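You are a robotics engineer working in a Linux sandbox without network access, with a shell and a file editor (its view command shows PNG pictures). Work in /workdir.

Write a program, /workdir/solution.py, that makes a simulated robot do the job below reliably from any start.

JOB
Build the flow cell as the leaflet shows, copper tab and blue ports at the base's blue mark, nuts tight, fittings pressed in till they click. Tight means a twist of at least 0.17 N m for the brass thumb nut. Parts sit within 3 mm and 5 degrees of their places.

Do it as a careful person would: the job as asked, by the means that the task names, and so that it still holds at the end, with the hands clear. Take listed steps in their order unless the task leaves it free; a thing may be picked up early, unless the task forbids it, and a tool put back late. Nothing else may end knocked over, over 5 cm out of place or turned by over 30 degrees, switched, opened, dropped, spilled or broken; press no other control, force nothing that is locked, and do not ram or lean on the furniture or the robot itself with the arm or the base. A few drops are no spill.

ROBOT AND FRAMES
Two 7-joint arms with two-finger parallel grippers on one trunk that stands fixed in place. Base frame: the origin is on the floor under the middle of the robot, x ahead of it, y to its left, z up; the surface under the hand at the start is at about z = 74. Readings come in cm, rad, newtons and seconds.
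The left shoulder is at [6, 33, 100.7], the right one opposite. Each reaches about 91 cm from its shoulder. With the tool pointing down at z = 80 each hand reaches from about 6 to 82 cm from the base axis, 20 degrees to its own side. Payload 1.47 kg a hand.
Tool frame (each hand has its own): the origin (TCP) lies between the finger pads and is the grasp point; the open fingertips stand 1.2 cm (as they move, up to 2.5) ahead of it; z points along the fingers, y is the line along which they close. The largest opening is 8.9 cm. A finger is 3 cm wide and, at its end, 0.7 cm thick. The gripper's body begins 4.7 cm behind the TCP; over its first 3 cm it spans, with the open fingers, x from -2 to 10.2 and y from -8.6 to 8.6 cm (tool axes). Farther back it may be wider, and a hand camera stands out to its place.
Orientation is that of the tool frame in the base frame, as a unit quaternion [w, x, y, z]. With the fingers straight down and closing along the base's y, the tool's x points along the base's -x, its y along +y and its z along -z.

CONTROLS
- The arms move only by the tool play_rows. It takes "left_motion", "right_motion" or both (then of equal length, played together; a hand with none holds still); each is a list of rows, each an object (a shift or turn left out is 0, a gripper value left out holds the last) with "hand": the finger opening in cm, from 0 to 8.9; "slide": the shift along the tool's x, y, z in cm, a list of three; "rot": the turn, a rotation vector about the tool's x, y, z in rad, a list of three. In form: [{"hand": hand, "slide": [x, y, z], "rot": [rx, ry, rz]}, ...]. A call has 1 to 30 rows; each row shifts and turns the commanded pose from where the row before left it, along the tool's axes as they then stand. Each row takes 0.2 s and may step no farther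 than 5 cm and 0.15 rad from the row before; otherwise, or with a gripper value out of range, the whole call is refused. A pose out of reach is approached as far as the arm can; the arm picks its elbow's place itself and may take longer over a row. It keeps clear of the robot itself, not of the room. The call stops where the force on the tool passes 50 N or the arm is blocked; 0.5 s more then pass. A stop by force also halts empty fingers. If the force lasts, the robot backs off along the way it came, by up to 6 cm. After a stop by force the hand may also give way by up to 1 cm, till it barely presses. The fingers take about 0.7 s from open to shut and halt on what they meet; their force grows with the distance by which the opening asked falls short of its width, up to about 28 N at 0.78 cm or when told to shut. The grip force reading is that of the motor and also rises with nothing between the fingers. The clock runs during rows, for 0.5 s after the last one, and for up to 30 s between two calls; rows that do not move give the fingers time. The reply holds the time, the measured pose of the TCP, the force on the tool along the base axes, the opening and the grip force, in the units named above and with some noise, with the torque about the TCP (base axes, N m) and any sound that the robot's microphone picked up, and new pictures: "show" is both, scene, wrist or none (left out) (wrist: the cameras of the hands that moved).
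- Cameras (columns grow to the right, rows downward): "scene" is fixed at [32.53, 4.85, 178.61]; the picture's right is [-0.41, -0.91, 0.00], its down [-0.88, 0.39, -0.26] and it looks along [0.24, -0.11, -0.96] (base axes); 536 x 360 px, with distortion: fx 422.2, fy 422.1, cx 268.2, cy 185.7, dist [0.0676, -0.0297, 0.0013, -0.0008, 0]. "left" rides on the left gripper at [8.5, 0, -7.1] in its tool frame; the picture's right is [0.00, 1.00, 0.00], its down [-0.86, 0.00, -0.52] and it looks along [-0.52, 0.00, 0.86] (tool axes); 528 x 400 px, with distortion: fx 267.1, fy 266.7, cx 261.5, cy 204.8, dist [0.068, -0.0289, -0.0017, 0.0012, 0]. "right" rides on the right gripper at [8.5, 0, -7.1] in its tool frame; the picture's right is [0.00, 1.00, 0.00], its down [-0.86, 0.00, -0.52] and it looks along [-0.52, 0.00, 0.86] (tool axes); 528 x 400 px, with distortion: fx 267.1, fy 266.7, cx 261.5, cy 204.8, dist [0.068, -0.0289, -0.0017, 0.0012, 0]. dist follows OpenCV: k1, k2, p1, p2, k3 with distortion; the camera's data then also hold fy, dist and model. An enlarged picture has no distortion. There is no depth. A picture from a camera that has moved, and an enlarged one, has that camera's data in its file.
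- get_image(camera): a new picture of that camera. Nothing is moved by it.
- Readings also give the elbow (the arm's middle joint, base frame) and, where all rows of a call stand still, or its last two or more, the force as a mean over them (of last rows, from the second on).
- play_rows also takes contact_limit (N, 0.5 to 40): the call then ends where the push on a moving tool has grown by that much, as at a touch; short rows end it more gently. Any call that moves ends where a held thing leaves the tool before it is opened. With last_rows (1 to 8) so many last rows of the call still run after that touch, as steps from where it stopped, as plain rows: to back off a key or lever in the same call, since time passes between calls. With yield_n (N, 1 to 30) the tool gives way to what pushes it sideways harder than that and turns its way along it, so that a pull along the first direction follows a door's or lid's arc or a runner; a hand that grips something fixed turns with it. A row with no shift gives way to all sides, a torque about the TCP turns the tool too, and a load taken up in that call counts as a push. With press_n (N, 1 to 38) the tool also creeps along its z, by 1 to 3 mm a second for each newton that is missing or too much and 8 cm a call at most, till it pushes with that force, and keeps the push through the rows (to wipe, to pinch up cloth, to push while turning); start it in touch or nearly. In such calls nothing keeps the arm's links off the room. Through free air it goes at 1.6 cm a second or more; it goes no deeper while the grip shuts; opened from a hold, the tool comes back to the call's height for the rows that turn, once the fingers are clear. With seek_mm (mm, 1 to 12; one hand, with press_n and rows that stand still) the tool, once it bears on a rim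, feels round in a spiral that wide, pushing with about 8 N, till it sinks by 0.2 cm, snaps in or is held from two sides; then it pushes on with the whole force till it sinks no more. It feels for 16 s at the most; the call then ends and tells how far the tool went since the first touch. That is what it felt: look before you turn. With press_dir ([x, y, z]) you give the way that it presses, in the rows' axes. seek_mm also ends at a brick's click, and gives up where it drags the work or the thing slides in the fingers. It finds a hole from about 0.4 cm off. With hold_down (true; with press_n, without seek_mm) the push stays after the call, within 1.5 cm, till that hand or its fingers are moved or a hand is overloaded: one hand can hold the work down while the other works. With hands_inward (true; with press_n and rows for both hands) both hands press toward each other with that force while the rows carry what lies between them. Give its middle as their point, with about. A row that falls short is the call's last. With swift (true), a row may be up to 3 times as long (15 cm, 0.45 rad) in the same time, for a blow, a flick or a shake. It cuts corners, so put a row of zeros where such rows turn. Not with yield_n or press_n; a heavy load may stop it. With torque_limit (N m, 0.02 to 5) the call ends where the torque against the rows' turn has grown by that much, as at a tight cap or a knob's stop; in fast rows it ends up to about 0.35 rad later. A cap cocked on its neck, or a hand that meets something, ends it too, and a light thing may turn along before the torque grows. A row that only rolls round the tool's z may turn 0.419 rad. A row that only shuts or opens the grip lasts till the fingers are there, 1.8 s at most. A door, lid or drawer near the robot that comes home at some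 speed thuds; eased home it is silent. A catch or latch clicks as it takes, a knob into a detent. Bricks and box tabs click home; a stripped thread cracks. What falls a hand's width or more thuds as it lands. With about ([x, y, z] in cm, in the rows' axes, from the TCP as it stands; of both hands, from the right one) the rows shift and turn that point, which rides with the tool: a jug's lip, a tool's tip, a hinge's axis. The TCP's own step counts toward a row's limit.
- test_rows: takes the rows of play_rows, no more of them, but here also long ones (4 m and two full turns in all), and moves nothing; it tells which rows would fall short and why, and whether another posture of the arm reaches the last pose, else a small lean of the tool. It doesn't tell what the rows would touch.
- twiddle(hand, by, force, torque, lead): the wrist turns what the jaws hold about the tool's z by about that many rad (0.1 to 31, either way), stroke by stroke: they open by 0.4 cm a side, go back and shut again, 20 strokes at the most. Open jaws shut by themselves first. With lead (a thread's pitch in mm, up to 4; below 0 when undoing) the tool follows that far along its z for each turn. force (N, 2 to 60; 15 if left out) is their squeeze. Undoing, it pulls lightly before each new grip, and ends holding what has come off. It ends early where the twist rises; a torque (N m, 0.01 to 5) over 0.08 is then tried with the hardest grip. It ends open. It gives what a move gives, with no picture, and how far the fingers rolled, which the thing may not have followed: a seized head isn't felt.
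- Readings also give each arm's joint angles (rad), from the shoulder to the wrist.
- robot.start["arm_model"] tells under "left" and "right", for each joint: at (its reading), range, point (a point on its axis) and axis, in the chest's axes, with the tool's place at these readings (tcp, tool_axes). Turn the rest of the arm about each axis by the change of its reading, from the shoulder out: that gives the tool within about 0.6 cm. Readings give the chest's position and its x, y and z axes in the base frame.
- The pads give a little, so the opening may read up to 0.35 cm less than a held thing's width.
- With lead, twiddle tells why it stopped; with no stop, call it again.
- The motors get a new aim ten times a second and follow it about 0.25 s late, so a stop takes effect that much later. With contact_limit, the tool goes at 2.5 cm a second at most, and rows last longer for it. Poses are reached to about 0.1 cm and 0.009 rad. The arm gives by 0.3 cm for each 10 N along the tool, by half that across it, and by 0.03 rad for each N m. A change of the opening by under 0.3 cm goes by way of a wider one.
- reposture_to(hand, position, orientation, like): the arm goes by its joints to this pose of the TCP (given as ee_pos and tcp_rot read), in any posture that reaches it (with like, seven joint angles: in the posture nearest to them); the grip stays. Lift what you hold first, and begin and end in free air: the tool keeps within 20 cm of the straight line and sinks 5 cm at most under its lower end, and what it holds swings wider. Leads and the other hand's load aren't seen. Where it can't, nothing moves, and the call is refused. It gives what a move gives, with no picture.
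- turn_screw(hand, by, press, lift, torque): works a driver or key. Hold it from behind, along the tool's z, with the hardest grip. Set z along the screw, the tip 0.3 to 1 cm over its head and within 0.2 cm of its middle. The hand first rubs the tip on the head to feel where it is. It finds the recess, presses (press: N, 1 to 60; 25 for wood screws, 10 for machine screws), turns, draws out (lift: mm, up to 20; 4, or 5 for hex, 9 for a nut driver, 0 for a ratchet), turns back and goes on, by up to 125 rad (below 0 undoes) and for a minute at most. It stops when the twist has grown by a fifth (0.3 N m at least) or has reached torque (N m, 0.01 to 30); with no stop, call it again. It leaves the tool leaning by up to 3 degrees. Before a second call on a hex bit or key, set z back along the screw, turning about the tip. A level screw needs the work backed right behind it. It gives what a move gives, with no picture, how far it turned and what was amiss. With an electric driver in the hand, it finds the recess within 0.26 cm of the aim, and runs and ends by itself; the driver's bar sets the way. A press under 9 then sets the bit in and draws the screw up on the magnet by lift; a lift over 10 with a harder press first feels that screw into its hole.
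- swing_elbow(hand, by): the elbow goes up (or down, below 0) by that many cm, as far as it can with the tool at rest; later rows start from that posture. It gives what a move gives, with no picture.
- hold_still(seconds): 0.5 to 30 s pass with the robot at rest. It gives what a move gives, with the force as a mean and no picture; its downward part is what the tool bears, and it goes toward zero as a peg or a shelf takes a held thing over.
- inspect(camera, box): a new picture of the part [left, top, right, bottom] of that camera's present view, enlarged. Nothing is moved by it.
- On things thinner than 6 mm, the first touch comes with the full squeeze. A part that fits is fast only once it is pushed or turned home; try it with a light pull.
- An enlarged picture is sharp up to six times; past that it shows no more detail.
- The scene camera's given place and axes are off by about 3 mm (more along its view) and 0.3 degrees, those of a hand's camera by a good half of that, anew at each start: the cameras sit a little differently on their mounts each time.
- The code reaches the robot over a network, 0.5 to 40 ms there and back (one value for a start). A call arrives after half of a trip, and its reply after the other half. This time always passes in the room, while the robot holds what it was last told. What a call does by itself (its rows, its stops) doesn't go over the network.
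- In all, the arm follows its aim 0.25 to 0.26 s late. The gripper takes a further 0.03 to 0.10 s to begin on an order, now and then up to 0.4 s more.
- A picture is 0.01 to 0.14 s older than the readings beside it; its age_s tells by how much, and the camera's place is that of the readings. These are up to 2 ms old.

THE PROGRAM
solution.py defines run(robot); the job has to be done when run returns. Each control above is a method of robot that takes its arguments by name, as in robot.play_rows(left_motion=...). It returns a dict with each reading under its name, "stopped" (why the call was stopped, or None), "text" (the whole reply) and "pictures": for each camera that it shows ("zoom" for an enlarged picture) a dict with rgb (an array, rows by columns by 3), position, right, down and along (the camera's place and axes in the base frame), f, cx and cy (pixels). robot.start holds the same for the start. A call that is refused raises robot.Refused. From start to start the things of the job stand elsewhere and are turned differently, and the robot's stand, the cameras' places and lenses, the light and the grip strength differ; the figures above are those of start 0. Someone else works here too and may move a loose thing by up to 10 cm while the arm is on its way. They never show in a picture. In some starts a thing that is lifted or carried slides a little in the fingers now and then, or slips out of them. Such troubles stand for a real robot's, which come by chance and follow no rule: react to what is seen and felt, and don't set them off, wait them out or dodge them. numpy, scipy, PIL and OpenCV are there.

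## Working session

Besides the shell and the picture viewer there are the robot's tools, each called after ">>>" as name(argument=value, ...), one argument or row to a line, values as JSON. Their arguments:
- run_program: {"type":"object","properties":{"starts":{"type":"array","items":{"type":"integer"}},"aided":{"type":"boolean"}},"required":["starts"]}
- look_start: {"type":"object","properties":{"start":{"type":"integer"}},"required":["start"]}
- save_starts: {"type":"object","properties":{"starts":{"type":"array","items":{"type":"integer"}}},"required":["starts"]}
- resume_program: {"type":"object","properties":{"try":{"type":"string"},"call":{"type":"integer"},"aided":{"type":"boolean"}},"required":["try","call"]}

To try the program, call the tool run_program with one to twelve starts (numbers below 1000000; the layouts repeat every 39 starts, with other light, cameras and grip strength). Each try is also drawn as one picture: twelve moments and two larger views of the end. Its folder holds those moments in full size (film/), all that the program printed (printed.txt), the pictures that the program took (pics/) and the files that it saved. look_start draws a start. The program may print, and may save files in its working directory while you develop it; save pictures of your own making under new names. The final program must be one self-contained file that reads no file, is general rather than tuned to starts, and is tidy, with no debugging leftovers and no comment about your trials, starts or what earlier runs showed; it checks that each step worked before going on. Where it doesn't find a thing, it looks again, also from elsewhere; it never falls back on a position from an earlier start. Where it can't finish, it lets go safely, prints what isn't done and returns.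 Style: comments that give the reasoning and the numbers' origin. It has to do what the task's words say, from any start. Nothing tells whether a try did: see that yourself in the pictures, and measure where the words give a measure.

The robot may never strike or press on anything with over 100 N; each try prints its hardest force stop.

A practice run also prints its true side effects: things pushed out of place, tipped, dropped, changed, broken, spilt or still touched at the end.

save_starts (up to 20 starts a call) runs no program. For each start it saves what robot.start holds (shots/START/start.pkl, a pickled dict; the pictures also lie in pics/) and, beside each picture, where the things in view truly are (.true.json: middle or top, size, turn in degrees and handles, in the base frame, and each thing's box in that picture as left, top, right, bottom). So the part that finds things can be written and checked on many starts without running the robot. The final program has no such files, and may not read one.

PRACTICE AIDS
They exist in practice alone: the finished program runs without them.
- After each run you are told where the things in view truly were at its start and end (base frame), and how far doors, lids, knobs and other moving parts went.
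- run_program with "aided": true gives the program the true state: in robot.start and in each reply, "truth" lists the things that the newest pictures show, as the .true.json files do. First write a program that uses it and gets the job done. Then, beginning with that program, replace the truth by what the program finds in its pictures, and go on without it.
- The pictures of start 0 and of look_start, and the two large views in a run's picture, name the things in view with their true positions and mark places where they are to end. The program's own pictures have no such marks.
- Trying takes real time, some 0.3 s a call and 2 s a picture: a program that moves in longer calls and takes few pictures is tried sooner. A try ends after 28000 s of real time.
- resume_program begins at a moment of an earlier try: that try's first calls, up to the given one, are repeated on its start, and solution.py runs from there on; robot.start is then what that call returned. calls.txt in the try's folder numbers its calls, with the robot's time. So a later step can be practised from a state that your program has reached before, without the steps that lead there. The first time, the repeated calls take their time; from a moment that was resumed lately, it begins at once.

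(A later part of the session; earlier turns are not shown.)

```bash
cd /workdir; cat src/p2_vision.py
```

```text
# ---------------------------------------------------------------------------------------------
# Pictures and the fitting of shapes to them
# ---------------------------------------------------------------------------------------------

def sample(image, pixels):
    """Bilinear values of an image at an array of (column, row) pairs; 0 outside."""
    grid = np.asarray(pixels, np.float32).reshape(-1, np.shape(pixels)[-2], 2)
    values = cv2.remap(image, grid, None, cv2.INTER_LINEAR)
    return values.reshape(np.shape(pixels)[:-1] + image.shape[2:])


def edge_field(image):
    """The squared colour gradient as a vector of doubled angle, so that polarity drops out."""
    gx = cv2.Sobel(image, cv2.CV_32F, 1, 0, scale=1 / 8)
    gy = cv2.Sobel(image, cv2.CV_32F, 0, 1, scale=1 / 8)
    return np.dstack([(gx * gx - gy * gy).mean(axis=2), (2 * gx * gy).mean(axis=2)])


def is_hidden(points, eye, blocks):
    """Which points have a block between them and the eye."""
    hidden = np.zeros(len(points), bool)
    for B, half, rounded in blocks:
        # Shrunk a little, so that a block does not hide its own edges.
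        half = half - 0.04 - 0.3 * rounded * np.array([1, 1, 0])
        start = (points - B[:3, 3]) @ B[:3, :3]
        ray = (eye - points) @ B[:3, :3] + 1e-9
        a, b = (-half - start) / ray, (half - start) / ray
        enter, leave = np.minimum(a, b).max(axis=1), np.maximum(a, b).min(axis=1)
        hidden |= (enter < leave) & (leave > 0) & (enter < 1)
    return hidden


class View:
    """An enlarged (and hence undistorted) picture of a hand camera."""

    def __init__(self, picture, mount, hand_blocks):
        self.rgb = cv2.GaussianBlur(picture['rgb'].astype(np.float32), (0, 0), 0.7)
        self.field = edge_field(self.rgb)
        self.f, self.centre = picture['f'], np.array([picture['cx'], picture['cy']])
        self.size = np.array(self.rgb.shape[1::-1])
        self.given = pose(*picture['position'])
        self.given[:3, :3] = np.array([picture[k] for k in ('right', 'down', 'along')]).T
        self.hand_blocks = hand_blocks
        self.set_mount(mount)

    def set_mount(self, mount):
        """mount: how the camera really sits, relative to the pose that comes with the picture."""
        self.T = self.given @ mount
        self.eye = self.T[:3, 3]

    def local(self, points):
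        return (np.asarray(points, float) - self.eye) @ self.T[:3, :3]

    def pixels(self, points):
        X = self.local(points)
        return self.centre + self.f * X[..., :2] / np.maximum(X[..., 2:], 1e-3)

    def rays(self, pixels):
        xy = (np.asarray(pixels, float) - self.centre) / self.f
        return np.concatenate([xy, np.ones_like(xy[..., :1])], axis=-1) @ self.T[:3, :3].T

    def on_level(self, pixels, z):
        """Where the rays through some pixels meet the level z."""
        rays = self.rays(pixels)
        return self.eye + rays * (z - self.eye[2]) / rays[..., 2:]

    def frames(self, points, margin=3):
        pixels = self.pixels(points)
        return ((pixels >= margin) & (pixels < self.size - margin)).all(axis=-1)

    def shows(self, points, blocks=()):
        points = np.atleast_2d(points)
        return self.frames(points) & ~is_hidden(points, self.eye, self.hand_blocks + list(blocks))

    def colour(self, points, blocks=()):
        """The median colour at those points that are in view, or None."""
        points = points[self.shows(points, blocks)]
        return np.median(sample(self.rgb, self.pixels(points)), axis=0) if len(points) else None


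class Probe:
    """The edge strength along the normals of a shape's visible edges, in one picture, and how far
    each edge moves along its normal when the shape or the camera moves."""

    def __init__(self, view, shape, T, blocks, spread):
        points, along = shape.seen_from(place(inverse(T), view.eye))
        keep = view.shows(place(T, points), shape.blocks_at(T) + list(blocks))
        self.count = int(keep.sum())
        if not self.count:
            return
        points, along = points[keep], along[keep] @ T[:3, :3].T
        world = place(T, points)
        pixels = view.pixels(world)
        normal = (view.pixels(world + 0.01 * along) - pixels) @ [[0, 1], [-1, 0]]
        normal /= np.linalg.norm(normal, axis=1, keepdims=True) + 1e-9
        X = view.local(world)
        self.scale = view.f / X[:, 2]  # pixels per cm
        slope = self.scale[:, None] * np.c_[normal, -(normal * X[:, :2]).sum(axis=1) / X[:, 2]]
        own = slope @ view.T[:3, :3].T @ T[:3, :3]
        self.by_pose = np.c_[own, np.cross(points, own)]
        self.by_mount = -np.c_[slope, np.cross(X, slope)]
        self.blur = np.linalg.norm(self.by_pose * spread, axis=1).mean()
        reach = int(min(2.5 * self.blur + 4, 150))
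        self.offsets = np.arange(-reach, reach + 1.0)
        field = sample(view.field, pixels[:, None] + self.offsets[:, None] * normal[:, None])
        doubled = np.c_[normal[:, 0] ** 2 - normal[:, 1] ** 2, 2 * normal.prod(axis=1)]
        strength = np.sqrt(np.maximum((field * doubled[:, None]).sum(axis=2), 0))
        before, here, after = strength[:, :-2], strength[:, 1:-1], strength[:, 2:]
        self.offsets = self.offsets[1:-1]
        # Grain makes gradients of up to about 1 level a pixel; from 5 on an edge counts in full.
        self.peaks = np.where((here > before) & (here >= after), np.clip((here - 1) / 4, 0, 1), 0)
        self.exact = self.offsets + 0.5 * (after - before) / np.maximum(2 * here - before - after, 1e-6)

    def reward(self, moves):
        """How well the edges would be met after each of these changes of the pose."""
        width = 0.25 * self.blur + 0.7
        kernel = -0.5 * (np.arange(-int(3 * width), int(3 * width) + 1) / width) ** 2
        near = np.exp(ndimage.grey_dilation(np.log(self.peaks + 1e-6), structure=kernel[None]))
        index = np.rint(self.by_pose @ moves.T - self.offsets[0]).astype(int)
        return np.take_along_axis(near, np.clip(index, 0, near.shape[1] - 1), axis=1).sum(axis=0)

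    def matches(self):
        """Each edge's distance to the picture's edge that goes with it, and the trust in that."""
        width = np.maximum(0.035 * self.scale, 1.0)[:, None]
        trust = self.peaks * np.exp(-0.5 * (self.exact / width) ** 2)
        best = trust.argmax(axis=1)[:, None]
        return [np.take_along_axis(a, best, axis=1)[:, 0] for a in (self.exact, trust)]


def level_spread(shift, turn):
    """The uncertainty of a pose that is known to be level at a known height."""
    return np.array([shift, shift, 0, 0, 0, turn])


def probes_of(views, shape, T, blocks, spread):
    probes = [Probe(view, shape, T, blocks, spread) for view in views]
    return [probe for probe in probes if probe.count >= 8]


def fit(views, shape, T, spread, blocks=()):
    """The pose near T at which a shape's edges best meet those in the pictures, and the share of
    its visible edges that is found there.  spread: how far T may be off, as three shifts and
    three turns in its own axes.  blocks: other things that may hide it."""
    spread = np.asarray(spread, float)
    draws = np.r_[np.zeros((1, 6)), np.random.default_rng(0).normal(size=(1500, 6))]
    moved = np.zeros(6)
    for shrink in 0.5 ** np.arange(6):  # a random search that narrows round by round
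        probes = probes_of(views, shape, T, blocks, shrink * spread)
        if not probes:
            return T, 0.0
        moves = draws * spread * shrink
        reward = sum(p.reward(moves) for p in probes) / sum(p.count for p in probes)
        best = moves[np.argmax(reward - 0.003 * (((moved + moves) / (spread + 1e-9)) ** 2).sum(axis=1))]
        T, moved = T @ step(best[:3], best[3:]), moved + best
        if max(p.blur for p in probes) < 1.5:
            break
    for _ in range(3):  # least squares for the last fraction of a pixel
        probes = probes_of(views, shape, T, blocks, np.zeros(6))
        if not probes:
            return T, 0.0
        miss, trust = map(np.concatenate, zip(*(p.matches() for p in probes)))
        J = np.concatenate([p.by_pose for p in probes]) * spread
        # Neighbouring samples share their errors, so about ten of them count as one.
        change = spread * np.linalg.solve(J.T @ (J * trust[:, None]) + 10 * np.eye(6),
                                          J.T @ (miss * trust) - 10 * moved / (spread + 1e-9))
        T, moved = T @ step(change[:3], change[3:]), moved + change
    return T, float(trust.mean())


def evidence(views, shape, T, blocks=()):
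    """The share of a shape's visible edges that the pictures show at just this pose."""
    trust = [probe.matches()[1] for probe in probes_of(views, shape, T, blocks, np.zeros(6))]
    return float(np.concatenate(trust).mean()) if trust else 0.0


def fit_mount(views, shape, T, mount):
    """Fits a level thing's pose and the camera's mount together, from views of several sides."""
    # Each view alone tells where the thing seems to be; the mount has to explain the differences.
    seeming = [fit([view], shape, T, [0.25, 0.25, 0.15, 0, 0, 0.02])[0] for view in views]
    prior = np.r_[level_spread(1.0, 0.1), [0.15] * 3, [0.003] * 3]
    moved = np.r_[np.zeros(6), difference(np.eye(4), mount)]
    for turn in range(5):
        rows, misses, trusts = [], [], []
        for view, S in zip(views, seeming):
            at = S if turn == 0 else T
            for probe in probes_of([view], shape, at, (), np.zeros(6)):
                miss, trust = probe.matches()
                rows.append(np.c_[probe.by_pose, probe.by_mount] * prior)
                misses.append(miss + probe.by_pose @ difference(T, at))
                trusts.append(trust)
        J, miss, trust = map(np.concatenate, (rows, misses, trusts))
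        change = prior * np.linalg.solve(J.T @ (J * trust[:, None]) + 10 * np.eye(12),
                                         J.T @ (miss * trust) - 10 * moved / (prior + 1e-9))
        moved += change
        T, mount = T @ step(change[:3], change[3:6]), mount @ step(change[6:9], change[9:])
        for view in views:
            view.set_mount(mount)
    return T, mount, float(trust.mean())


class TopView:
    """The edges of several pictures, laid over each other on one level and seen from above.
    What lies on that level adds up; what lies above or below it is smeared out."""

    def __init__(self, views, z, region, cell):
        self.corner, self.z, self.cell = np.array(region[::2], float), z, cell
        x, y = np.meshgrid(np.arange(*region[:2], cell), np.arange(*region[2:], cell))
        grid = np.dstack([x, y, np.full_like(x, z)])
        total, count = np.zeros(x.shape, complex), np.zeros(x.shape)
        for view in views:
            valid = view.frames(grid, margin=4)
            field = edge_field(sample(view.rgb, view.pixels(grid))) @ [1, 1j]
            total += valid * field / (np.abs(field) + 4.0 ** 2)  # saturates from 4 levels a cell
            count += valid
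        self.shape = x.shape
        self.padded = [fft.next_fast_len(n + 160) for n in x.shape]
        self.spectrum = fft.fft2((total / np.maximum(count, 1)).astype(np.complex64), self.padded)

    def search(self, edges, yaws, least, apart_by):
        """Poses (best first) at which these edges meet the pictures' with a score over least."""
        best, best_yaw = np.full(self.shape, -1.0), np.zeros(self.shape)
        for yaw in yaws:
            R = pose(yaw=yaw)[:2, :2]
            cells = np.rint(edges[:, 0, :2] @ R.T / self.cell).astype(int)
            template = np.zeros(self.padded, np.complex64)
            np.add.at(template, (cells[:, 1], cells[:, 0]), -(edges[:, 1, :2] @ R.T @ [1, 1j]) ** 2)
            score = fft.ifft2(self.spectrum * fft.fft2(template).conj()).real / len(edges)
            score = score[:self.shape[0], :self.shape[1]]
            best_yaw[score > best] = yaw
            best = np.maximum(best, score)
        peaks = (best > least) & (best == ndimage.maximum_filter(best, int(2 * apart_by / self.cell)))
        found = sorted(zip(best[peaks], *np.nonzero(peaks)), reverse=True)
        return [(pose(*(self.corner + self.cell * np.array([col, row])), self.z, best_yaw[row, col]), score)
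                for score, row, col in found]
```

```bash
cd /workdir; cat src/p3_finding.py; cat src/p4_strays.py
```

```text
# ---------------------------------------------------------------------------------------------
# Finding the things
# ---------------------------------------------------------------------------------------------

WORK_AREA = (27, 98, -62, 31)  # the bench from its front edge to the leaflet, wall to yellow tape


def blocks_of(things):
    return [block for thing in things for block in thing.blocks()]


def patch(x, y, z, size=(0.3, 0.3, 0)):
    """A small grid of points at which to take a colour."""
    return np.array([x, y, z]) + np.array(list(itertools.product((-1, 0, 1), repeat=3))) * size


def is_coloured(rgb, name):
    """Colours are relative to the grey of the bench, so that light and colour cast drop out.
    Each bound lies about midway between what the coloured parts and the grey ones measure."""
    r, g, b = np.moveaxis(rgb, -1, 0)
    if name == 'red':
        return (r > 1.6 * g) & (r > 1.6 * b) & (g < 1.25 * b) & (r > 0.25)
    if name == 'blue':
        return (b > 1.6 * r) & (b > 1.35 * g) & (b > 0.25)
    if name == 'brass':
        return (r > 2.0 * b) & (g > 1.5 * b) & (r > 0.25)
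    return r > 1.3 * b  # orange, even where it glares


def silhouette(view, blocks, corner, size, fine=3):
    """The share of each pixel of a part of the picture that some blocks would cover."""
    angles = (np.arange(12) + 0.5) * np.pi / 6
    around = np.c_[np.cos(angles), np.sin(angles)]
    image = np.zeros((size * fine, size * fine), np.uint8)
    for B, half, rounded in blocks:
        ring = np.sign(around) * (half[:2] - rounded) + rounded * around
        points = np.concatenate([np.c_[ring, np.full(12, z)] for z in (-half[2], half[2])])
        pixels = (view.pixels(place(B, points)) - corner + 0.5) * fine - 0.5
        cv2.fillConvexPoly(image, cv2.convexHull(np.rint(pixels).astype(np.int32)), 255)
    return cv2.resize(image, (size, size), interpolation=cv2.INTER_AREA) / 255


def lying(kind, x, y, floor, yaw):
    """The pose of a round thing on its side, with the middle of its body over x, y."""
    return pose(x, y, floor + kind.width / 2, yaw) @ step(turn=(0, np.pi / 2, 0)) @ pose(z=-kind.middle)


class Finder:
    """Finds things in a set of pictures.  What it has found hides and excludes what it seeks next."""

    def __init__(self, views, grey, known=()):
        self.views, self.grey, self.known = views, grey, list(known)

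    def colour(self, points):
        """Glare only adds light, so the darkest of the views shows a thing's own colour best."""
        seen = [view.colour(points, blocks_of(self.known)) for view in self.views]
        return min((rgb / self.grey for rgb in seen if rgb is not None), key=sum, default=np.ones(3))

    def is_taken(self, point):
        """Whether a point lies in or under something that is already known."""
        return is_hidden(patch(*point), point + 100 * UP, blocks_of(self.known)).any()

    def keep(self, things, wanted):
        """Takes the best of these things, as many of each kind as are wanted and one a place."""
        kept, wanted = [], list(wanted)
        for thing in sorted(things, key=lambda thing: -thing.score):
            if thing.kind in wanted and not self.is_taken(thing.middle()):
                wanted.remove(thing.kind)
                kept.append(thing)
                self.known.append(thing)
        return kept

    def fitted(self, kind, T, spread):
        return Thing(kind, *fit(self.views, kind.shape, T, spread, blocks_of(self.known)))

    def level_things(self, kind, foot, most, region=WORK_AREA):
        """Things with the outline of one kind that stand level, with their foot at a given height."""
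        edges = kind.shape.edges
        edges = edges[(np.abs(edges[:, 0, 2] - kind.height - 0.2) < 0.25) & (edges[:, 2, 2] > 0)]
        size = np.linalg.norm(edges[:, 0, :2], axis=1).max()
        cell = max(0.14, size / 32)
        top = TopView(self.views, foot + kind.height, region, cell)
        tops = [T for T, _ in top.search(edges, np.arange(0, np.pi, 2 * cell / size), 0.33, size / 2)
                if not self.is_taken(T[:3, 3] - 0.15 * UP)]
        things = [self.fitted(kind, raised(T, -kind.height), level_spread(0.25, 0.04)) for T in tops[:most]]
        return [thing for thing in things if thing.score > 0.4]

    def foot_lines(self, length, yaw, region):
        """Long straight edges on the bench, nearest first; the others lie on what stands there."""
        edges = Shape().rim([(0, -length / 2), (0, length / 2)], 0).edges
        top = TopView(self.views, TABLE + 0.2, region, 0.2)
        lines = top.search(edges, yaw + np.arange(-12, 12.1, 0.5) * DEG, 0.3, 0.3)
        lines = lines and top.search(edges, [heading(lines[0][0])], 0.7 * lines[0][1], 0.3)
        return sorted((T for T, _ in lines), key=lambda T: T[:2, 3] @ T[:2, 0])

    def wall(self):
        lines = self.foot_lines(30, -np.pi / 2, (30, 80, -72, -42))
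        return [Thing(WALL, T @ pose(yaw=np.pi / 2)) for T in lines[:1]]

    def leaflet(self):
        # The foot line says little about where the board ends, so several places along it are tried.
        boards = [self.fitted(LEAFLET, T @ pose(y=along), [0.5, 3, 0.2, 0, 0.05, 0.01])
                  for T in self.foot_lines(42, 0, (70, 98, -50, 36))[:2] for along in (-12, -6, 0, 6, 12)]
        for board in boards:  # a board whose end is out of view has explained less
            points = place(board.T, LEAFLET.shape.edges[:, 0])
            board.score *= np.any([view.frames(points) for view in self.views], axis=0).mean() ** 0.5
        return boards

    def apparatus(self):
        boxes = self.level_things(APPARATUS, TABLE, 8, (60, 100, 12, 48))
        for box in boxes:
            box.T = box.T @ pose(yaw=np.pi * (box.T[0, 0] < 0))
        return [box for box in boxes if box.score > 0.6 and box.T[0, 0] > 0.95]  # it faces the robot

    def rings(self, T):
        """How many ports have the right colour if the end plate lies like this."""
        return sum(is_coloured(self.colour(place(T, np.c_[circle(0.78, x, y), [1.4] * 16])), name)
                   for name, x, y in PORTS)

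    def end_plates(self, foot):
        return [Thing(END_PLATE, T, thing.score) for thing in self.level_things(END_PLATE, foot, 4)
                for T in (thing.T, thing.T @ pose(yaw=np.pi)) if self.rings(T) >= 2]

    def shown(self, corners, T):
        """How well the pictures show a rim on a thin plate's top."""
        return evidence(self.views, Shape().rim(corners, 0.3), T, blocks_of(self.known))

    def with_tab(self, kind, T):
        """T or its half turn, whichever puts the kind's tab where the pictures show one."""
        tab = rectangle(2.4, 1.6, -4.9 if kind is COPPER else 4.9)
        return max((T, T @ pose(yaw=np.pi)), key=lambda T: self.shown(tab, T))

    def sort_plate(self, T):
        """Tells the five sorts of plate apart by colour and window."""
        corners = [patch(x, y, 0.3) for x in (-2.9, 2.9) for y in (-1.5, 1.5)]
        rgb = self.colour(place(T, np.concatenate(corners)))
        if rgb.mean() < 0.8:  # gaskets measure up to 0.6 of the bench's grey, the others 1.1 or more
            return GASKET
        if self.shown(rectangle(*WINDOW), T) > 0.3:
            return MEMBRANE if is_coloured(rgb, 'orange') else FRAME
        return COPPER if is_coloured(rgb, 'orange') else ANODE

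    def plates(self, foot):
        found = []
        for thickness in (0.3, 0.8):  # a frame's top lies higher than that of the others
            for blank in self.level_things(BLANK, foot + thickness - 0.3, 14):
                kind = self.sort_plate(blank.T)
                if kind.height == thickness:
                    T = self.with_tab(kind, blank.T) if kind in (COPPER, ANODE) else blank.T
                    found.append(self.fitted(kind, raised(T, 0.3 - thickness), level_spread(0.15, 0.02)))
        return [plate for plate in found if plate.score > 0.42]

    def is_dark(self, T):
        """Whether the top of a felt pad at this pose is as dark as it should be."""
        spots = [patch(x, y, 1.0) for x in (-1.2, 0, 1.2) for y in (-0.8, 0.8)]
        return max(self.colour(place(T, spot)).mean() for spot in spots) < 0.8

    def felts(self, foot):
        return [pad for pad in self.level_things(FELT, foot, 12) if self.is_dark(pad.T)]

    def floor_under(self, x, y):
        """The top of what a small thing would rest on at this place."""
        tops = [B[2, 3] + half[2] for B, half, _ in blocks_of(self.known)
                if (np.abs(place(inverse(B), (x, y, TABLE))[:2]) < half[:2]).all() and B[2, 3] < TABLE + 3]
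        return max(tops, default=TABLE)

    def postures(self, kind, view, pixel):
        """The ways in which a round thing may stand and lie so that its middle shows at a pixel."""
        floor = self.floor_under(*view.on_level(pixel, TABLE + 2)[:2])
        middle = kind.middle + 0.15 * (kind is not NUT)  # the barb draws the colour's middle up
        standing = pose(*view.on_level(pixel, floor + middle)[:2], floor)
        for holder in (thing for thing in self.known if thing.kind is HOLDER and kind is not NUT):
            foot = TABLE + HOLDER_TOP - BODY[0]
            T = pose(*view.on_level(pixel, foot + middle)[:2], foot)
            if min(apart(T, holder.T @ pose(x)) for x in HOLDER_HOLES) < 0.8:
                standing = T
        x, y, _ = view.on_level(pixel, floor + kind.width / 2)
        return standing, [lying(kind, x, y, floor, yaw) @ pose(z=kind.middle - middle)
                          for yaw in np.arange(18) * 20 * DEG]

    def overlap(self, kind, T, masks):
        """How well the coloured part of a round thing covers the patches of its colour."""
        blocks = [(T @ B, half, rounded) for B, half, rounded in kind.shape.blocks
                  if B[2, 3] > 0.6 or kind is NUT]  # a fitting's spigot is grey
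        middle, shares = place(T, (0, 0, kind.middle)), []
        for view, mask in zip(self.views, masks):
            if view.shows(patch(*middle, (1, 1, 0)), blocks_of(self.known)).mean() > 0.85:
                scale = view.f / view.local(middle)[2]
                size, centre = 2 * int(2.4 * scale) + 1, np.rint(view.pixels(middle))
                model = silhouette(view, blocks, centre - size // 2, size)
                near = cv2.dilate(model, np.ones((int(0.9 * scale) | 1,) * 2))  # not its neighbours
                seen = cv2.getRectSubPix(mask, (size, size), tuple(centre)) * near + 1e-6
                # Views disagree by a few mm, so the outlines are compared with their middles joined.
                shift = np.subtract(ndimage.center_of_mass(model), ndimage.center_of_mass(seen))
                seen = ndimage.shift(seen, shift, order=1)
                share = np.minimum(model, seen).sum() / np.maximum(model, seen).sum()
                shares.append(share * np.exp(-shift @ shift / scale ** 2))
        return np.mean(shares) if shares else 0.0

    def round_thing(self, kind, view, pixel, masks):
        """The posture that best explains a patch of colour, by its edges and its outline."""
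        standing, on_side = self.postures(kind, view, pixel)
        on_side = max(on_side, key=lambda T: self.overlap(kind, T, masks))
        choices = [self.fitted(kind, standing, level_spread(0.2, 0)),
                   self.fitted(kind, on_side, [0, 0.2, 0.2, 0.1, 0, 0])]
        for thing in choices:
            thing.score = np.sqrt(thing.score) * self.overlap(kind, thing.T, masks)
        return max(choices, key=lambda thing: thing.score)

    def round_things(self, kind):
        """Nuts or fittings, upright or on their side, found by their colour."""
        masks = [is_coloured(view.rgb / self.grey, kind.colour).astype(np.uint8) for view in self.views]
        solid = blocks_of(thing for thing in self.known if thing.kind not in (HOLDER, SLOT))
        found = []
        for view, mask in zip(self.views, masks):
            _, _, sizes, centres = cv2.connectedComponentsWithStats(mask)
            for area, pixel in zip(sizes[1:, cv2.CC_STAT_AREA], centres[1:]):
                point = view.on_level(pixel, TABLE + 1.2)
                area = area * (view.local(point)[2] / view.f / kind.width) ** 2
                if 0.4 < area < 3.5 and point[1] < WORK_AREA[3] and view.shows(point, solid)[0]:
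                    found.append(self.round_thing(kind, view, pixel, masks))
        return [thing for thing in found if thing.score > 0.38]

    def again(self, thing, spread):
        """A thing fitted anew near its last pose."""
        new = self.fitted(thing.kind, thing.T, spread * np.array([1, 1, 1, 1, 1, thing.kind.period > 0]))
        if thing.kind in (COPPER, ANODE):
            new.T = self.with_tab(thing.kind, new.T)
        return new

    def blue_mark(self, T):
        """How clearly the base's label shows with its blue patch at the -x end of this pose, or
        None if the side that would bear it is not seen."""
        blocks, contrasts = BASE.shape.blocks_at(T) + blocks_of(self.known), []
        for view in self.views:
            eye = place(inverse(T), view.eye)
            ends = [view.colour(place(T, patch(x, -4.22, 1.05, (0.5, 0, 0.15))), blocks) for x in (-4.7, 4.7)]
            if -4.2 - eye[1] > 0.25 * eye[2] and all(rgb is not None for rgb in ends):
                blue, red = ((b - r) / (b + r + 0.05) for r, _, b in ends / self.grey)
                contrasts.append(min(blue, -red))
        return max(contrasts, default=None)


# ---------------------------------------------------------------------------------------------
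# Finding a part that has fallen: it may lie on or lean against anything, in any attitude
# ---------------------------------------------------------------------------------------------

def unit(vectors):
    return vectors / (np.linalg.norm(vectors, axis=-1, keepdims=True) + 1e-9)


class Lines:
    """The straight edges of a picture that none of the known things accounts for."""

    SECTORS = 12

    def __init__(self, view, known):
        self.view, (r, _, b) = view, np.moveaxis(view.rgb, -1, 0)
        detector = cv2.createLineSegmentDetector(cv2.LSD_REFINE_STD, 0.8, 0.6, 1.0)
        found = [detector.detect(np.clip(image, 0, 255).astype(np.uint8))[0]
                 for image in (view.rgb.mean(axis=2), 128 + (r - b) / 2)]
        self.ends = np.concatenate([np.zeros((0, 2, 2))] + [f.reshape(-1, 2, 2) for f in found if f is not None])
        strokes = []
        for thing in known:
            points, along = thing.kind.shape.seen_from(place(inverse(thing.T), view.eye))
            ends = place(thing.T, points[:, None] + along[:, None] * [[-0.3], [0.3]])
            strokes += list(view.pixels(ends[view.shows(ends[:, 0], blocks_of(known))]))
        self.draw(strokes)
        self.ends = self.ends[(self.misses(self.ends[:, 0], self.ends[:, 1]) > 1.5).mean(axis=-1) > 0.3]
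        self.draw(self.ends)

    def draw(self, lines):
        """For each direction, a map of the distance to the nearest line that runs about that way."""
        drawn = np.ones((self.SECTORS, *self.view.rgb.shape[:2]), np.uint8)
        for ends in lines:
            for sector in self.sector(ends[1] - ends[0]) + np.arange(-1, 2):
                cv2.polylines(drawn[sector % self.SECTORS], [np.rint(ends).astype(np.int32)], False, 0)
        self.distance = np.array([cv2.distanceTransform(image, cv2.DIST_L2, 3) for image in drawn])

    def misses(self, a, b):
        """How many pixels five points on each line from a to b lie from the drawn lines."""
        points = np.rint(a[..., None, :] + (b - a)[..., None, :] * np.linspace(0.1, 0.9, 5)[:, None]).astype(int)
        inside = ((points >= 0) & (points < self.view.size)).all(axis=-1)
        column, row = np.moveaxis(points * inside[..., None], -1, 0)
        return np.where(inside, np.minimum(self.distance[self.sector(b - a)[..., None], row, column], 99), 99)

    def sector(self, along):
        return np.rint(np.arctan2(along[..., 1], along[..., 0]) / np.pi * self.SECTORS).astype(int) % self.SECTORS

    def shared_with(self, other):
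        """The edges, as pairs of points in space, that this picture and another may have in common."""
        rays, bounds = self.view.rays(self.ends), unit(other.view.rays(other.ends))
        rays = rays[np.linalg.norm(rays[:, 1] - rays[:, 0], axis=1) > 0.035]  # 1.5 cm from 44 cm
        normals = unit(np.cross(bounds[:, 0], bounds[:, 1]))
        slant = np.einsum('nek,mk->nme', rays, normals) + 1e-9
        ends = self.view.eye + rays[:, None] * ((normals @ (other.view.eye - self.view.eye))[:, None] / slant)[..., None]
        # Where the rays graze the other picture's plane, the distance is too uncertain.
        n, m = np.nonzero(((np.abs(slant) > 0.12) & (np.abs(ends[..., 2] - TABLE - 5.5) < 5.8)).all(axis=2))
        ends, first, along = ends[n, m], other.ends[m, 0], other.ends[m, 1] - other.ends[m, 0]
        share = np.einsum('nek,nk->ne', other.view.pixels(ends) - first[:, None], along)
        share = np.sort(share / (along ** 2).sum(axis=1)[:, None], axis=1)
        common = np.minimum(share[:, 1], 1) - np.maximum(share[:, 0], 0)
        return ends[common > 0.6 * (np.maximum(share[:, 1], 1) - np.minimum(share[:, 0], 0))]

    def support(self, poses, corners):
        """For each of many faces in space, the share of its sides that has an edge here.  A face
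        seen edge-on would match any single line, so it counts for less."""
        pixels, scale = self.view.pixels(corners), self.view.local(corners[:, :1])[..., 2:] / self.view.f
        met = np.exp(-0.5 * (self.misses(pixels, np.roll(pixels, -1, axis=1)) * scale / 0.15) ** 2)
        facing = np.abs((unit(self.view.eye - poses[:, :3, 3]) * poses[:, :3, 2]).sum(axis=1))
        return met.mean(axis=(1, 2)) * np.minimum(1, 2.5 * facing)


def poses_along(kind, edges):
    """The poses, face up, in which a side of a flat part's top begins or ends like one of these
    edges and runs along it."""
    edges = np.r_[edges, edges[:, ::-1]]
    lengths = np.linalg.norm(edges[:, 1] - edges[:, 0], axis=1)
    x = unit(edges[:, 1] - edges[:, 0])[:, None]
    level, rolls = unit(np.cross(UP, x)), np.arange(-102, 103, 6)[:, None] * DEG
    y = level * np.cos(rolls) + np.cross(x, level) * np.sin(rolls)
    frames = np.tile(np.eye(4), (*y.shape[:2], 1, 1))
    frames[..., :3, :3] = np.stack([x + 0 * y, y, np.cross(x, y)], axis=-1)
    outline, poses = kind.shape.outline, []
    for a, b in zip(outline[:len(outline) // 2], outline[1:]):  # the other half is the same again
        fits = lengths < np.linalg.norm(b - a) + 0.4
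        for end, corner in enumerate((a, b)):
            frames[..., :3, 3] = edges[:, None, end]
            poses.append(frames[fits].reshape(-1, 4, 4) @ inverse(pose(*corner, np.arctan2(*(b - a)[1::-1]))))
    return np.concatenate(poses)


class StrayFinder(Finder):
    """Seeks one part of a given kind, anywhere or within reach of a given point."""

    def is_free(self, points, gap):
        return distances(points, blocks_of(self.known)) > gap if len(points) else np.zeros(0, bool)

    def rests(self, kind, T, error):
        """Whether a part at this pose lies on something, and not in it."""
        points = place(T, kind.shape.edges[::3, 0])
        gaps = np.minimum(distances(points, blocks_of(self.known)), points[:, 2] - TABLE)
        return -error < gaps.min() < error + 0.2

    def plainness(self, kind, T):
        """The share of a flat part's face that is free of edges, as a true face is."""
        points, edges = kind.face, []
        for view in self.views:
            under = place(inverse(T), view.eye)[2] < 0
            face = place(T, points * [1, 1, not under])
            face = face[view.shows(face, blocks_of(self.known))]
            if len(face) and abs(unit(view.eye - T[:3, 3]) @ T[:3, 2]) > 0.4:
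                edges += list(np.linalg.norm(sample(view.field, view.pixels(face)), axis=-1) > 4.0 ** 2)
        return 1 - np.mean(edges or [1])

    def flat_guesses(self, kind, point, reach):
        """Edges that nothing known accounts for fix a pose, but for its roll about the edge."""
        pictures = [Lines(view, self.known) for view in self.views]
        edges = np.concatenate([a.shared_with(b) for a, b in itertools.combinations(pictures, 2)])
        middles = edges.mean(axis=1)
        edges = edges[(np.linalg.norm(middles - point, axis=1) < reach + 6) & self.is_free(middles, 0.15)]
        poses = poses_along(kind, edges[np.unique(np.rint(edges / 0.3), axis=0, return_index=True)[1]])
        corners = np.einsum('nij,cj->nci', poses[:, :3, :3], kind.shape.outline) + poses[:, None, :3, 3]
        possible = (corners[..., 2].min(axis=1) > TABLE - 0.2) & (np.linalg.norm(poses[:, :3, 3] - point, axis=1) < reach)
        poses, corners = poses[possible], corners[possible]
        # Two pictures agree on any guess, and some of the others may not see the part at all.
        score = np.sort([lines.support(poses, corners) for lines in pictures], axis=0)[-4:].mean(axis=0)
        guesses = []
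        for best in np.argsort(-score)[:3000]:
            T = poses[best]
            if len(guesses) < 10 and score[best] > 0.15 and self.rests(kind, T, 0.45) and all(
                    np.linalg.norm(G[:3, 2:] - T[:3, 2:], axis=0) @ [3, 1] > 0.7 for G in guesses):
                guesses.append(T)
        return guesses

    def coloured_spots(self, kind, masks, point, reach):
        """The middles of the largest lumps of free space that show a colour in every picture."""
        cell, (x0, x1, y0, y1) = 0.35, WORK_AREA
        low, high = np.maximum(point - reach, [x0, y0, TABLE + 0.2]), np.minimum(point + reach, [x1, y1, TABLE + 11])
        grid = np.stack(np.meshgrid(*(np.arange(a, b, cell) for a, b in zip(low, high)), indexing='ij'), axis=-1)
        hits = np.array([sample(mask, view.pixels(grid)) for view, mask in zip(self.views, masks)])
        solid = hits.sum(axis=0) >= 2
        points, hits = grid[solid], hits[:, solid]
        seen = np.array([view.shows(points, blocks_of(self.known)) for view in self.views]).reshape(hits.shape)
        votes = (hits * seen).sum(axis=0)
        weight = np.zeros(solid.shape)
        weight[solid] = votes * (votes >= np.maximum(2, 0.7 * seen.sum(axis=0))) * self.is_free(points, 0.3)
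        weight = ndimage.gaussian_filter(weight, 0.5 / cell, mode='constant')
        peaks = (weight > 0.4) & (weight == ndimage.maximum_filter(weight, 7))
        return grid[peaks][np.argsort(-weight[peaks])[:3]]

    def round_stray(self, kind, point, reach):
        masks = [is_coloured(view.rgb / self.grey, kind.colour).astype(np.uint8) for view in self.views]
        attitudes = [pose(yaw=yaw) @ step(turn=(0, lean, 0)) @ pose(z=-kind.middle)
                     for lean in np.arange(0, 181, 22.5) * DEG
                     for yaw in np.linspace(0, 2 * np.pi, max(1, round(16 * np.sin(lean))), endpoint=False)]
        found = []
        for spot in self.coloured_spots(kind, masks, point, reach):
            guesses = sorted((pose(*spot) @ T for T in attitudes), key=lambda T: -self.overlap(kind, T, masks))
            # A nut's outline is nearly the same either way up.
            guesses = guesses[:5] + [T @ step((0, 0, 1.9), (0, np.pi, 0)) for T in guesses[:5] if kind is NUT]
            found += [self.fitted(kind, T, [0.25, 0.25, 0.25, 0.15, 0.15, 0]) for T in guesses]
        return [self.fitted(kind, thing.T, [0.06, 0.06, 0.06, 0.06, 0.06, 0])
                for thing in sorted(found, key=lambda thing: -thing.score)[:3]]

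    def flat_stray(self, kind, guesses):
        found = []
        for T in guesses:
            T = self.fitted(BLANK if kind.height < 0.5 else kind, T, [0.15, 0.15, 0.15, 0.05, 0.04, 0.03]).T
            if kind is END_PLATE:
                T = max((T, T @ pose(yaw=np.pi)), key=self.rings)
            elif kind in (COPPER, ANODE):
                T = self.with_tab(kind, T)
            if self.looks_like(kind, T):
                found.append(self.fitted(kind, T, [0.06, 0.06, 0.06, 0.02, 0.02, 0.01]))
                found[-1].score *= self.plainness(kind, found[-1].T)
        return found

    def looks_like(self, kind, T):
        if kind in PLATES:
            return self.sort_plate(T @ pose(z=kind.height - 0.3)) is kind
        return self.is_dark(T) if kind is FELT else self.rings(T) >= 2

    def stray(self, kind, point, reach, guesses=()):
        """The best match for the part, or None."""
        if kind.colour:
            found = self.round_stray(kind, point, reach)
        else:
            found = self.flat_stray(kind, [*guesses, *self.flat_guesses(kind, point, reach)])
        found = [thing for thing in found if thing.score > 0.3 and self.rests(kind, thing.T, 0.25)]
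        return max(found, key=lambda thing: thing.score, default=None)
```

```bash
cd /workdir; cat src/p5_arm.py; cat src/p6_plan.py
```

```text
# ---------------------------------------------------------------------------------------------
# An arm: where it can go without touching anything, and its moves
# ---------------------------------------------------------------------------------------------

CAMERA = pose(8.5, 0, -7.1)  # the hand camera in the tool frame: its right, down and forward
CAMERA[:3, :3] = np.array([[0, 1, 0], [-0.8561, 0, -0.5168], [-0.5168, 0, 0.8561]]).T
FOCAL, CENTRE, PICTURE = 267.0, np.array([262, 203]), np.array([528, 400])
TRAVEL = 90.0  # at this height of the TCP a held fitting passes 2 cm over the finished cell


def tool(yaw, pitch=0.0):
    """Fingers down with the camera on the side that yaw points to.  A positive pitch tips the
    fingers toward that side too, which brings the camera up and the wrist back."""
    return pose(yaw=yaw) @ step(turn=(np.pi, 0, 0)) @ step(turn=(0, pitch, 0))


@functools.lru_cache(maxsize=None)
def hand_points(opening):
    """Points on the fingers, and points on the gripper's body, the camera and its cable box."""
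    body = Shape().block((0, 0, -5.1), (4.2, 10.2, 2.0)).block((0, 0, -10.5), (7.6, 10.2, 8.8))
    body.block((7.0, 0, -8.0), (6.6, 2.8, 4.2)).block((-4.6, 0, -10.3), (3.4, 3.2, 5.8))
    return box_points(finger_shape(opening).blocks, 0.45), box_points(body.blocks, 1.0)


class Chain:
    """An arm's joints, as robot.start describes them."""

    def __init__(self, start, name):
        model, chest = start['arm_model'][name], pose(*start['chest position'])
        chest[:3, :3] = np.transpose(start['chest axes'])
        self.rest, self.limits = np.array(model['at']), np.array(model['range'])
        self.points = place(chest, model['point'])
        self.axes = model['axis'] @ chest[:3, :3].T / np.linalg.norm(model['axis'], axis=1)[:, None]
        self.tool = pose(*model['tcp'])
        self.tool[:3, :3] = Rotation.from_matrix(np.transpose(model['tool_axes'])).as_matrix()
        self.tool, self.side = chest @ self.tool, 1 if name == 'left' else -1

    def forward(self, angles):
        """The tool's pose, and each joint's place and axis."""
        T, points, axes = np.eye(4), np.zeros((7, 3)), np.zeros((7, 3))
        for i, (point, axis) in enumerate(zip(self.points, self.axes)):
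            points[i], axes[i] = T[:3, :3] @ point + T[:3, 3], T[:3, :3] @ axis
            T[:3, :3] = cv2.Rodrigues(axes[i] * (angles[i] - self.rest[i]))[0] @ T[:3, :3]
            T[:3, 3] = points[i] - T[:3, :3] @ point
        return T @ self.tool, points, axes

    def solve(self, T, swivel):
        """Joint angles for a tool pose with the elbow up and joint 3 given, or None."""
        wrist = place(T, (0, 0, -24.7)) - self.points[0]
        if np.linalg.norm(wrist) > 76:
            return None
        bend = np.interp(np.linalg.norm(wrist), [20, 60, 74], [2.8, 1.4, 0.6])
        angles = np.array([-self.side * np.arctan2(wrist[1], wrist[0]), 1.5 - 0.8 * bend, swivel, bend, 0, 1.2, 0])
        for turn in range(30):
            S, points, axes = self.forward(angles)
            if turn == 0:
                roll = S[:3, :3].T @ T[:3, :3]
                angles[6] = np.arctan2(roll[1, 0] - roll[0, 1], roll[0, 0] + roll[1, 1])
                continue
            miss = np.r_[T[:3, 3] - S[:3, 3], 30 * cv2.Rodrigues(T[:3, :3] @ S[:3, :3].T)[0][:, 0]]
            if miss @ miss < 1e-3:
                break
            J = np.r_[np.cross(axes, S[:3, 3] - points).T, 30 * axes.T] * [1, 1, 0, 1, 1, 1, 1]
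            change = J.T @ np.linalg.solve(J @ J.T + 2 * np.eye(6), miss)
            angles += change * min(1, 0.4 / np.abs(change).max())
            angles[3] = max(angles[3], 0.5)  # at about 0.4 the arm is stretched straight
        else:
            return None
        angles[6] = wrap(angles[6])
        return angles if self.allows(angles) else None

    def allows(self, angles):
        """Near a straight elbow or wrist, small moves of the tool need large turns of the joints."""
        spare = np.minimum(angles - self.limits[:, 0], self.limits[:, 1] - angles)
        return spare[:6].min() > 0.25 and spare[6] > 0.15 and angles[3] > 0.7 and abs(angles[5]) > 0.25

    def balls(self, angles):
        """Centres and radii of balls that cover the arm (sized in pictures from the other hand)."""
        T, P, A = self.forward(angles)
        forearm = [P[4] + self.side * reach * A[4] for reach in (12, 20, 28)]  # axes are mirrored
        across = [P[3] + side * A[3] for side in (-7, -2, 2)] + [P[4] + side * A[5] for side in (-4.5, 1)]
        centres = [(P[1] + P[2]) / 2, P[2], *forearm, forearm[2] - 7 * A[3], forearm[0] - 4 * A[5],
                   *across, P[6], place(T, (0, 0, -23))]
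        return np.array(centres), 5.5

    def gap(self, angles, blocks):
        centres, radius = self.balls(angles)
        return min(distances(centres, blocks, 12.0).min(), centres[:, 2].min() - TABLE) - radius


def hand_gap(T, opening, blocks):
    """The least gap between the hand and anything else; the body gets 0.5 cm more."""
    fingers, body = (place(T, points) for points in hand_points(round(opening, 1)))
    return min(distances(fingers, blocks).min(), distances(body, blocks).min() - 0.5,
               body[:, 2].min() - TABLE - 0.5)


def at_height(T, z):
    return raised(T, z - T[2, 3])


class Arm:
    """The moves of one arm.  Through free air it goes by its joints along a checked way; near
    things it goes in straight lines, which it keeps to about 0.03 cm when it may yield."""

    def __init__(self, robot, name, rest):
        self.robot, self.name, self.rest = robot, name, rest
        self.chain, self.mount = Chain(robot.start, name), np.eye(4)
        self.load, self.span = None, 0.0  # what the fingers hold, posed in the tool frame; its width
        self.sounds = []
        self.read(robot.start)

    def read(self, reply):
        w, x, y, z = reply[self.name + '_tcp_rot']
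        self.T = pose(*reply[self.name + '_ee_pos'])
        self.T[:3, :3] = Rotation.from_quat([x, y, z, w]).as_matrix()
        self.angles = np.array(reply[self.name + '_joint angles'])
        self.opening, self.stopped = reply[self.name + '_width'], reply['stopped']
        self.text = reply['text']
        for line in self.text.splitlines():
            self.sounds += re.findall('snap|click|pop', line) if line.startswith('heard') else []
        if self.load and self.opening < self.span - 0.5:
            lost, self.load = self.load, None
            raise Trouble(f'the {lost.kind.name} is no longer in the {self.name} hand')

    def call(self, control, **arguments):
        try:
            self.read(getattr(self.robot, control)(**arguments))
        except self.robot.Refused as refusal:
            raise Refusal(f'{control} was refused: {refusal}') from refusal

    def play(self, rows, **options):
        self.call('play_rows', **{self.name + '_motion': rows}, **options)

    def grip(self, opening):
        self.play([{'hand': float(np.clip(opening, 0, 8.9))}])

    def slide(self, T, pace=1.6, guard=None, give=10):
        """Goes straight to a pose, by pace cm a row.  With a guard (N) it ends at a touch, and
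        tells whether there was one."""
        way = difference(self.T, T)
        count = int(max(np.linalg.norm(way[:3]) / pace, np.linalg.norm(way[3:]) / 0.08)) + 1
        rows = [{'slide': (way[:3] @ step(turn=way[3:] * i / count)[:3, :3] / count).tolist(),
                 'rot': (way[3:] / count).tolist()} for i in range(count)]
        for first in range(0, count, 30):
            self.play(rows[first:first + 30], yield_n=give, **({'contact_limit': guard} if guard else {}))
            if self.stopped and not guard:
                raise Trouble(f'the {self.name} arm was stopped: {self.stopped}')
            if self.stopped:
                return True
        return False

    def rise(self, z=TRAVEL):
        if self.T[2, 3] < z - 0.5:
            self.slide(at_height(self.T, z))

    def posture(self, poses, blocks):
        """Joint angles for the first pose, in a posture that keeps off the room in all of them."""
        for swivel in (0, -0.3, 0.3, -0.6, 0.6, -1.0, 1.0):
            found = []
            for T in poses:
                angles = self.chain.solve(T, swivel)
                if angles is None or self.chain.gap(angles, blocks) < 2.5:
                    break
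                found.append(angles)
            else:
                if np.ptp(found, axis=0).max() < 1.0:
                    return found[0]
        return None

    def way(self, goal, blocks):
        """The postures by which the joints can go to another one, clear of everything: none
        where the direct way is free, else two on a way that bows out; None if there is no way."""
        load = box_points(self.load.blocks(), 1.0) if self.load else np.zeros((1, 3))

        def gap(angles):
            T = self.chain.forward(angles)[0]
            return min(self.chain.gap(angles, blocks) - 0.5, hand_gap(T, self.opening, blocks),
                       T[2, 3] - TABLE - 12, distances(place(T, load), blocks).min())

        start, random = self.angles, np.random.default_rng(0)
        least = min(1.0, gap(start) - 0.2, gap(goal) - 0.2)
        for spread in np.linspace(0, 0.4, 200):
            bow = spread * random.normal(size=7)
            between = [start + share * (goal - start) + bow for share in (0.1, 0.9) if spread]
            stops = [start, *between, goal]
            if all(self.chain.allows(angles) for angles in between) and all(
                    gap(angles) > least for a, b in zip(stops, stops[1:])
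                    for angles in np.linspace(a, b, int(np.abs(b - a).max() / 0.06) + 2)):
                return between
        return None

    def travel(self, T, angles, blocks):
        """Goes to a pose and posture, and tells whether there was a free way."""
        self.rise()
        between = self.way(angles, blocks)
        if between is None:
            return False
        for like in between:
            self.reposture(self.chain.forward(like)[0], like)
        self.reposture(T, angles)
        return True

    def reposture(self, T, angles, halvings=3):
        """One leg of a way.  Where the robot refuses it as a whole, it is gone in halves."""
        x, y, z, w = Rotation.from_matrix(T[:3, :3]).as_quat().tolist()
        try:
            self.call('reposture_to', hand=self.name, position=T[:3, 3].tolist(),
                      orientation=[w, x, y, z], like=angles.tolist())
        except Refusal:
            if not halvings:
                raise
            middle = (self.angles + angles) / 2
            self.reposture(self.chain.forward(middle)[0], middle, halvings - 1)
            self.reposture(T, angles, halvings - 1)
        if self.stopped:
            raise Trouble(f'the {self.name} arm was stopped: {self.stopped}')

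    def go(self, poses, blocks):
        """Goes to the first of some poses that it has room for, and tells whether there was one."""
        for T in poses:
            angles = self.posture([T], blocks) if hand_gap(T, self.opening, blocks) > 1.5 else None
            if angles is not None and self.travel(T, angles, blocks):
                return True
        return False

    def picture(self, box):
        reply = self.robot.inspect(camera=self.name, box=[int(edge) for edge in box])
        return View(reply['pictures']['zoom'], self.mount, finger_shape(self.opening).blocks_at(self.T))

    def look(self, points):
        """An enlarged picture that holds these points, as far as the camera sees them."""
        X = place(inverse(self.T @ CAMERA), points)
        pixels = np.clip(CENTRE + FOCAL * X[:, :2] / np.maximum(X[:, 2:], 1), 0, PICTURE)
        size = PICTURE * np.clip(((np.ptp(pixels, axis=0) + 16) / PICTURE).max(), 1 / 6, 1)
        corner = np.clip((pixels.min(axis=0) + pixels.max(axis=0) - size) / 2, 0, PICTURE - size)
        return self.picture([*corner, *(corner + size)])


# ---------------------------------------------------------------------------------------------
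# Choosing grasps
# ---------------------------------------------------------------------------------------------

# Pitches of the tool in degrees.  A pitched tool reaches up to 14 cm farther.  A thing taken
# lying at 55 degrees is upright at 35 degrees the other way, with the hand just off the bench.
DIRECT, FETCH, STAND_UP = (0, 8), (0, 8, 16, 24, 32, 45), (55,)
UPRIGHT_REACH = 69.5  # from the shoulder, with the fingers straight down and some bend in the elbow


def span(kind, hold):
    """The width between the fingers of a thing that lies in the tool as hold says."""
    return FELT_LENGTH if kind is FELT and abs(hold[1, 0]) > 0.7 else kind.width


def opening_for(kind, hold, letting_go=False):
    """The least opening that allows for the errors of a picture, or that frees the thing."""
    return span(kind, hold) + ((0.55 if kind.width < 2 else 1.0) if letting_go else 0.8)


def is_lying(thing):
    return tilt(thing.T) > 45 * DEG


def grasp_pose(point, lowest, yaw, pitch, width):
    """The tool pose with the fingertips' lowest corner at a given height, at which the pads
    meet a thing on a level line that has a given point for its middle."""
    tip, lean, depth = finger_tip(width), abs(pitch) + 1e-9, point[2] - lowest
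    behind = min(depth * np.tan(lean), 3.9)
    ahead = min(depth / np.tan(lean), 3.0 / np.cos(lean) - behind)
    along = np.copysign(1, pitch) * (tip * np.sin(lean) - 1.5 * np.cos(lean) + (ahead - behind) / 2)
    z = lowest + tip * np.cos(lean) + 1.5 * np.sin(lean)
    return pose(point[0], point[1], z, yaw) @ pose(x=-along) @ tool(0, pitch)


def grasps(thing, pitch):
    """The grasps of a thing with the tool pitched by that much, either way."""
    kind, middle = thing.kind, thing.middle()
    if is_lying(thing):
        axis = np.arctan2(thing.T[1, 2], thing.T[0, 2])
        points, lowest, yaws = [middle], middle[2] - kind.width / 2 + 0.1, [axis, axis + np.pi]
        if pitch < STAND_UP[0] * DEG:  # off its middle, for the fingers to pass something
            points += [middle + along * thing.T[:3, 2] for along in (-0.8, 0.8)]
    else:
        lowest = thing.T[2, 3] + kind.tips - 0.3 * (kind.tips > 1 and pitch > 0)
        points, lowest = [place(thing.T, (0, 0, max(kind.middle, kind.tips + 0.4)))], max(lowest, TABLE + 0.02)
        between = np.pi / 2 if kind is FELT else np.pi if kind.period else 15 * DEG
        yaws = heading(thing.T) + np.arange(0, 2 * np.pi - 1e-6, between)
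        if kind in PLATES and pitch > 20 * DEG:  # off their middle, for the hand to pass something
            points += [place(thing.T, (x, 0, kind.middle)) for x in (-1.2, 1.2)]
    return [grasp_pose(point, lowest, yaw, lean, kind.width)
            for point in points for yaw in yaws for lean in {pitch, -pitch}]


def nearer_place(base, reach, fixtures, parts):
    """Where to draw the base for reach(pose) to be small enough: not far, not turned by much,
    touching nothing on the way, and leaving the parts round it room for the fingers."""
    outline, choices = box_points(BASE.shape.blocks[:1], 0.6), []

    def gaps(T, things):
        return np.array([distances(place(T, outline), thing.blocks(), 4.0).min() for thing in things])

    least = np.minimum(gaps(base, fixtures + parts) - 0.05, 1.0)
    for length, bearing, turn in itertools.product(np.arange(0.5, 4.3, 0.4), np.arange(120, 285, 15) * DEG,
                                                   np.arange(-24, 25, 8) * DEG):
        way = [pose(share * length * np.cos(bearing), share * length * np.sin(bearing)) @ base
               @ pose(yaw=share * turn) for share in (0.33, 0.67, 1)]
        if reach(way[-1]) < UPRIGHT_REACH and all((gaps(T, fixtures + parts) > least).all() for T in way):
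            choices.append((0.3 * length + abs(turn) + ((4.0 - gaps(way[-1], parts)) ** 2).sum(), way[-1]))
    if not choices:
        raise Trouble('the base is out of reach and there is no room to draw it nearer')
    return min(choices, key=lambda choice: choice[0])[1]


class Planner:
    """Finds ways to take a thing and put it elsewhere, among the other things as they now stand."""

    def __init__(self, others, margin=0.15):
        self.blocks, self.margin, self.rated = blocks_of(others), margin, {}

    def rate(self, arm, T, opening):
        """What it costs to come down on a tool pose from the height of travel (infinite where that
        cannot be done), and the joint angles up there."""
        key = arm.name, (T.round(2) + 0.0).tobytes(), opening
        if key not in self.rated:
            self.rated[key] = np.inf, None
            gap = hand_gap(T, opening, self.blocks)
            if gap > self.margin and all(hand_gap(raised(T, dz), opening, self.blocks) > self.margin
                                         for dz in (1, 2.5, 5, 9)):
                angles = arm.posture([at_height(T, max(TRAVEL, T[2, 3])), T], self.blocks)
                if angles is not None:
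                    cost = 2 * max(0, 1 - gap) + 0.3 * abs(angles[2]) + 0.1 * angles[6] ** 2
                    self.rated[key] = cost, angles
        return self.rated[key]

    def put(self, arm, kind, hold, targets):
        """The best of some targets for a thing that lies in the tool as hold says, or None."""
        def cost(target):
            return self.rate(arm, target @ inverse(hold), opening_for(kind, hold, letting_go=True))[0]

        best = min(targets, key=cost)
        return best if cost(best) < np.inf else None

    def transfer(self, thing, targets, arms, pitches):
        """An arm and a grasp that can bring a thing to one of the targets, or None."""
        for pitch, arm in itertools.product(pitches, arms):
            rated = [(self.rate(arm, T, opening_for(thing.kind, inverse(T) @ thing.T))[0], T)
                     for T in grasps(thing, pitch * DEG)]
            for cost, T in sorted(rated, key=lambda pair: pair[0]):
                if cost < np.inf and self.put(arm, thing.kind, inverse(T) @ thing.T, targets) is not None:
                    return arm, T
        return None

    def free_places(self, thing, slots):
        """Where a thing can be set down upright with room round it, nearest first."""
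        kind = thing.kind
        turns = [pose(), pose(yaw=np.pi)] if kind.period > np.pi else [pose()]
        bench = [pose(x, y, TABLE) @ turn for x in range(36, 68, 4) for y in range(-40, 21, 4) for turn in turns]
        rails = [raised(slot.T, RAIL_TOP) @ turn for slot in slots if kind in PLATES for turn in turns]
        outline = box_points(kind.shape.blocks, 0.8)
        size = np.linalg.norm(outline[:, :2], axis=1).max()
        for T in sorted(rails, key=lambda T: apart(T, thing.T)):
            if distances(place(raised(T, 0.25), outline), self.blocks).min() > 0.2:
                yield T
        for T in sorted(bench, key=lambda T: apart(T, thing.T)):
            if distances(place(T, [(0, 0, 0.5), (0, 0, 3)]), self.blocks, 12.0).min() > size + 3:
                yield T

    def detour(self, thing, targets, slots, arms):
        """An arm, a grasp and the poses at which to set a thing down, so that the first of the
        arms can go on from there; or None."""
        kind = thing.kind
        places = (T for T in self.free_places(thing, slots)
                  if apart(T, thing.T) > 2 or is_lying(thing)
                  if self.transfer(Thing(kind, T), targets, arms[:1], [0]))
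        for T in itertools.islice(places, 8):
            way = self.transfer(thing, kind.alike(T), arms, STAND_UP if is_lying(thing) else FETCH)
            if way:
                return *way, kind.alike(T)
            if is_lying(thing):  # first lay it where there is room to get behind it
                for yaw in np.array([180, 225, 135, 270, 90]) * DEG:
                    laid = lying(kind, *T[:2, 3], TABLE, yaw)
                    way = (self.transfer(Thing(kind, laid), kind.alike(T), arms[:1], STAND_UP)
                           and self.transfer(thing, [laid], arms, FETCH))
                    if way:
                        return *way, [laid]
        return None
```

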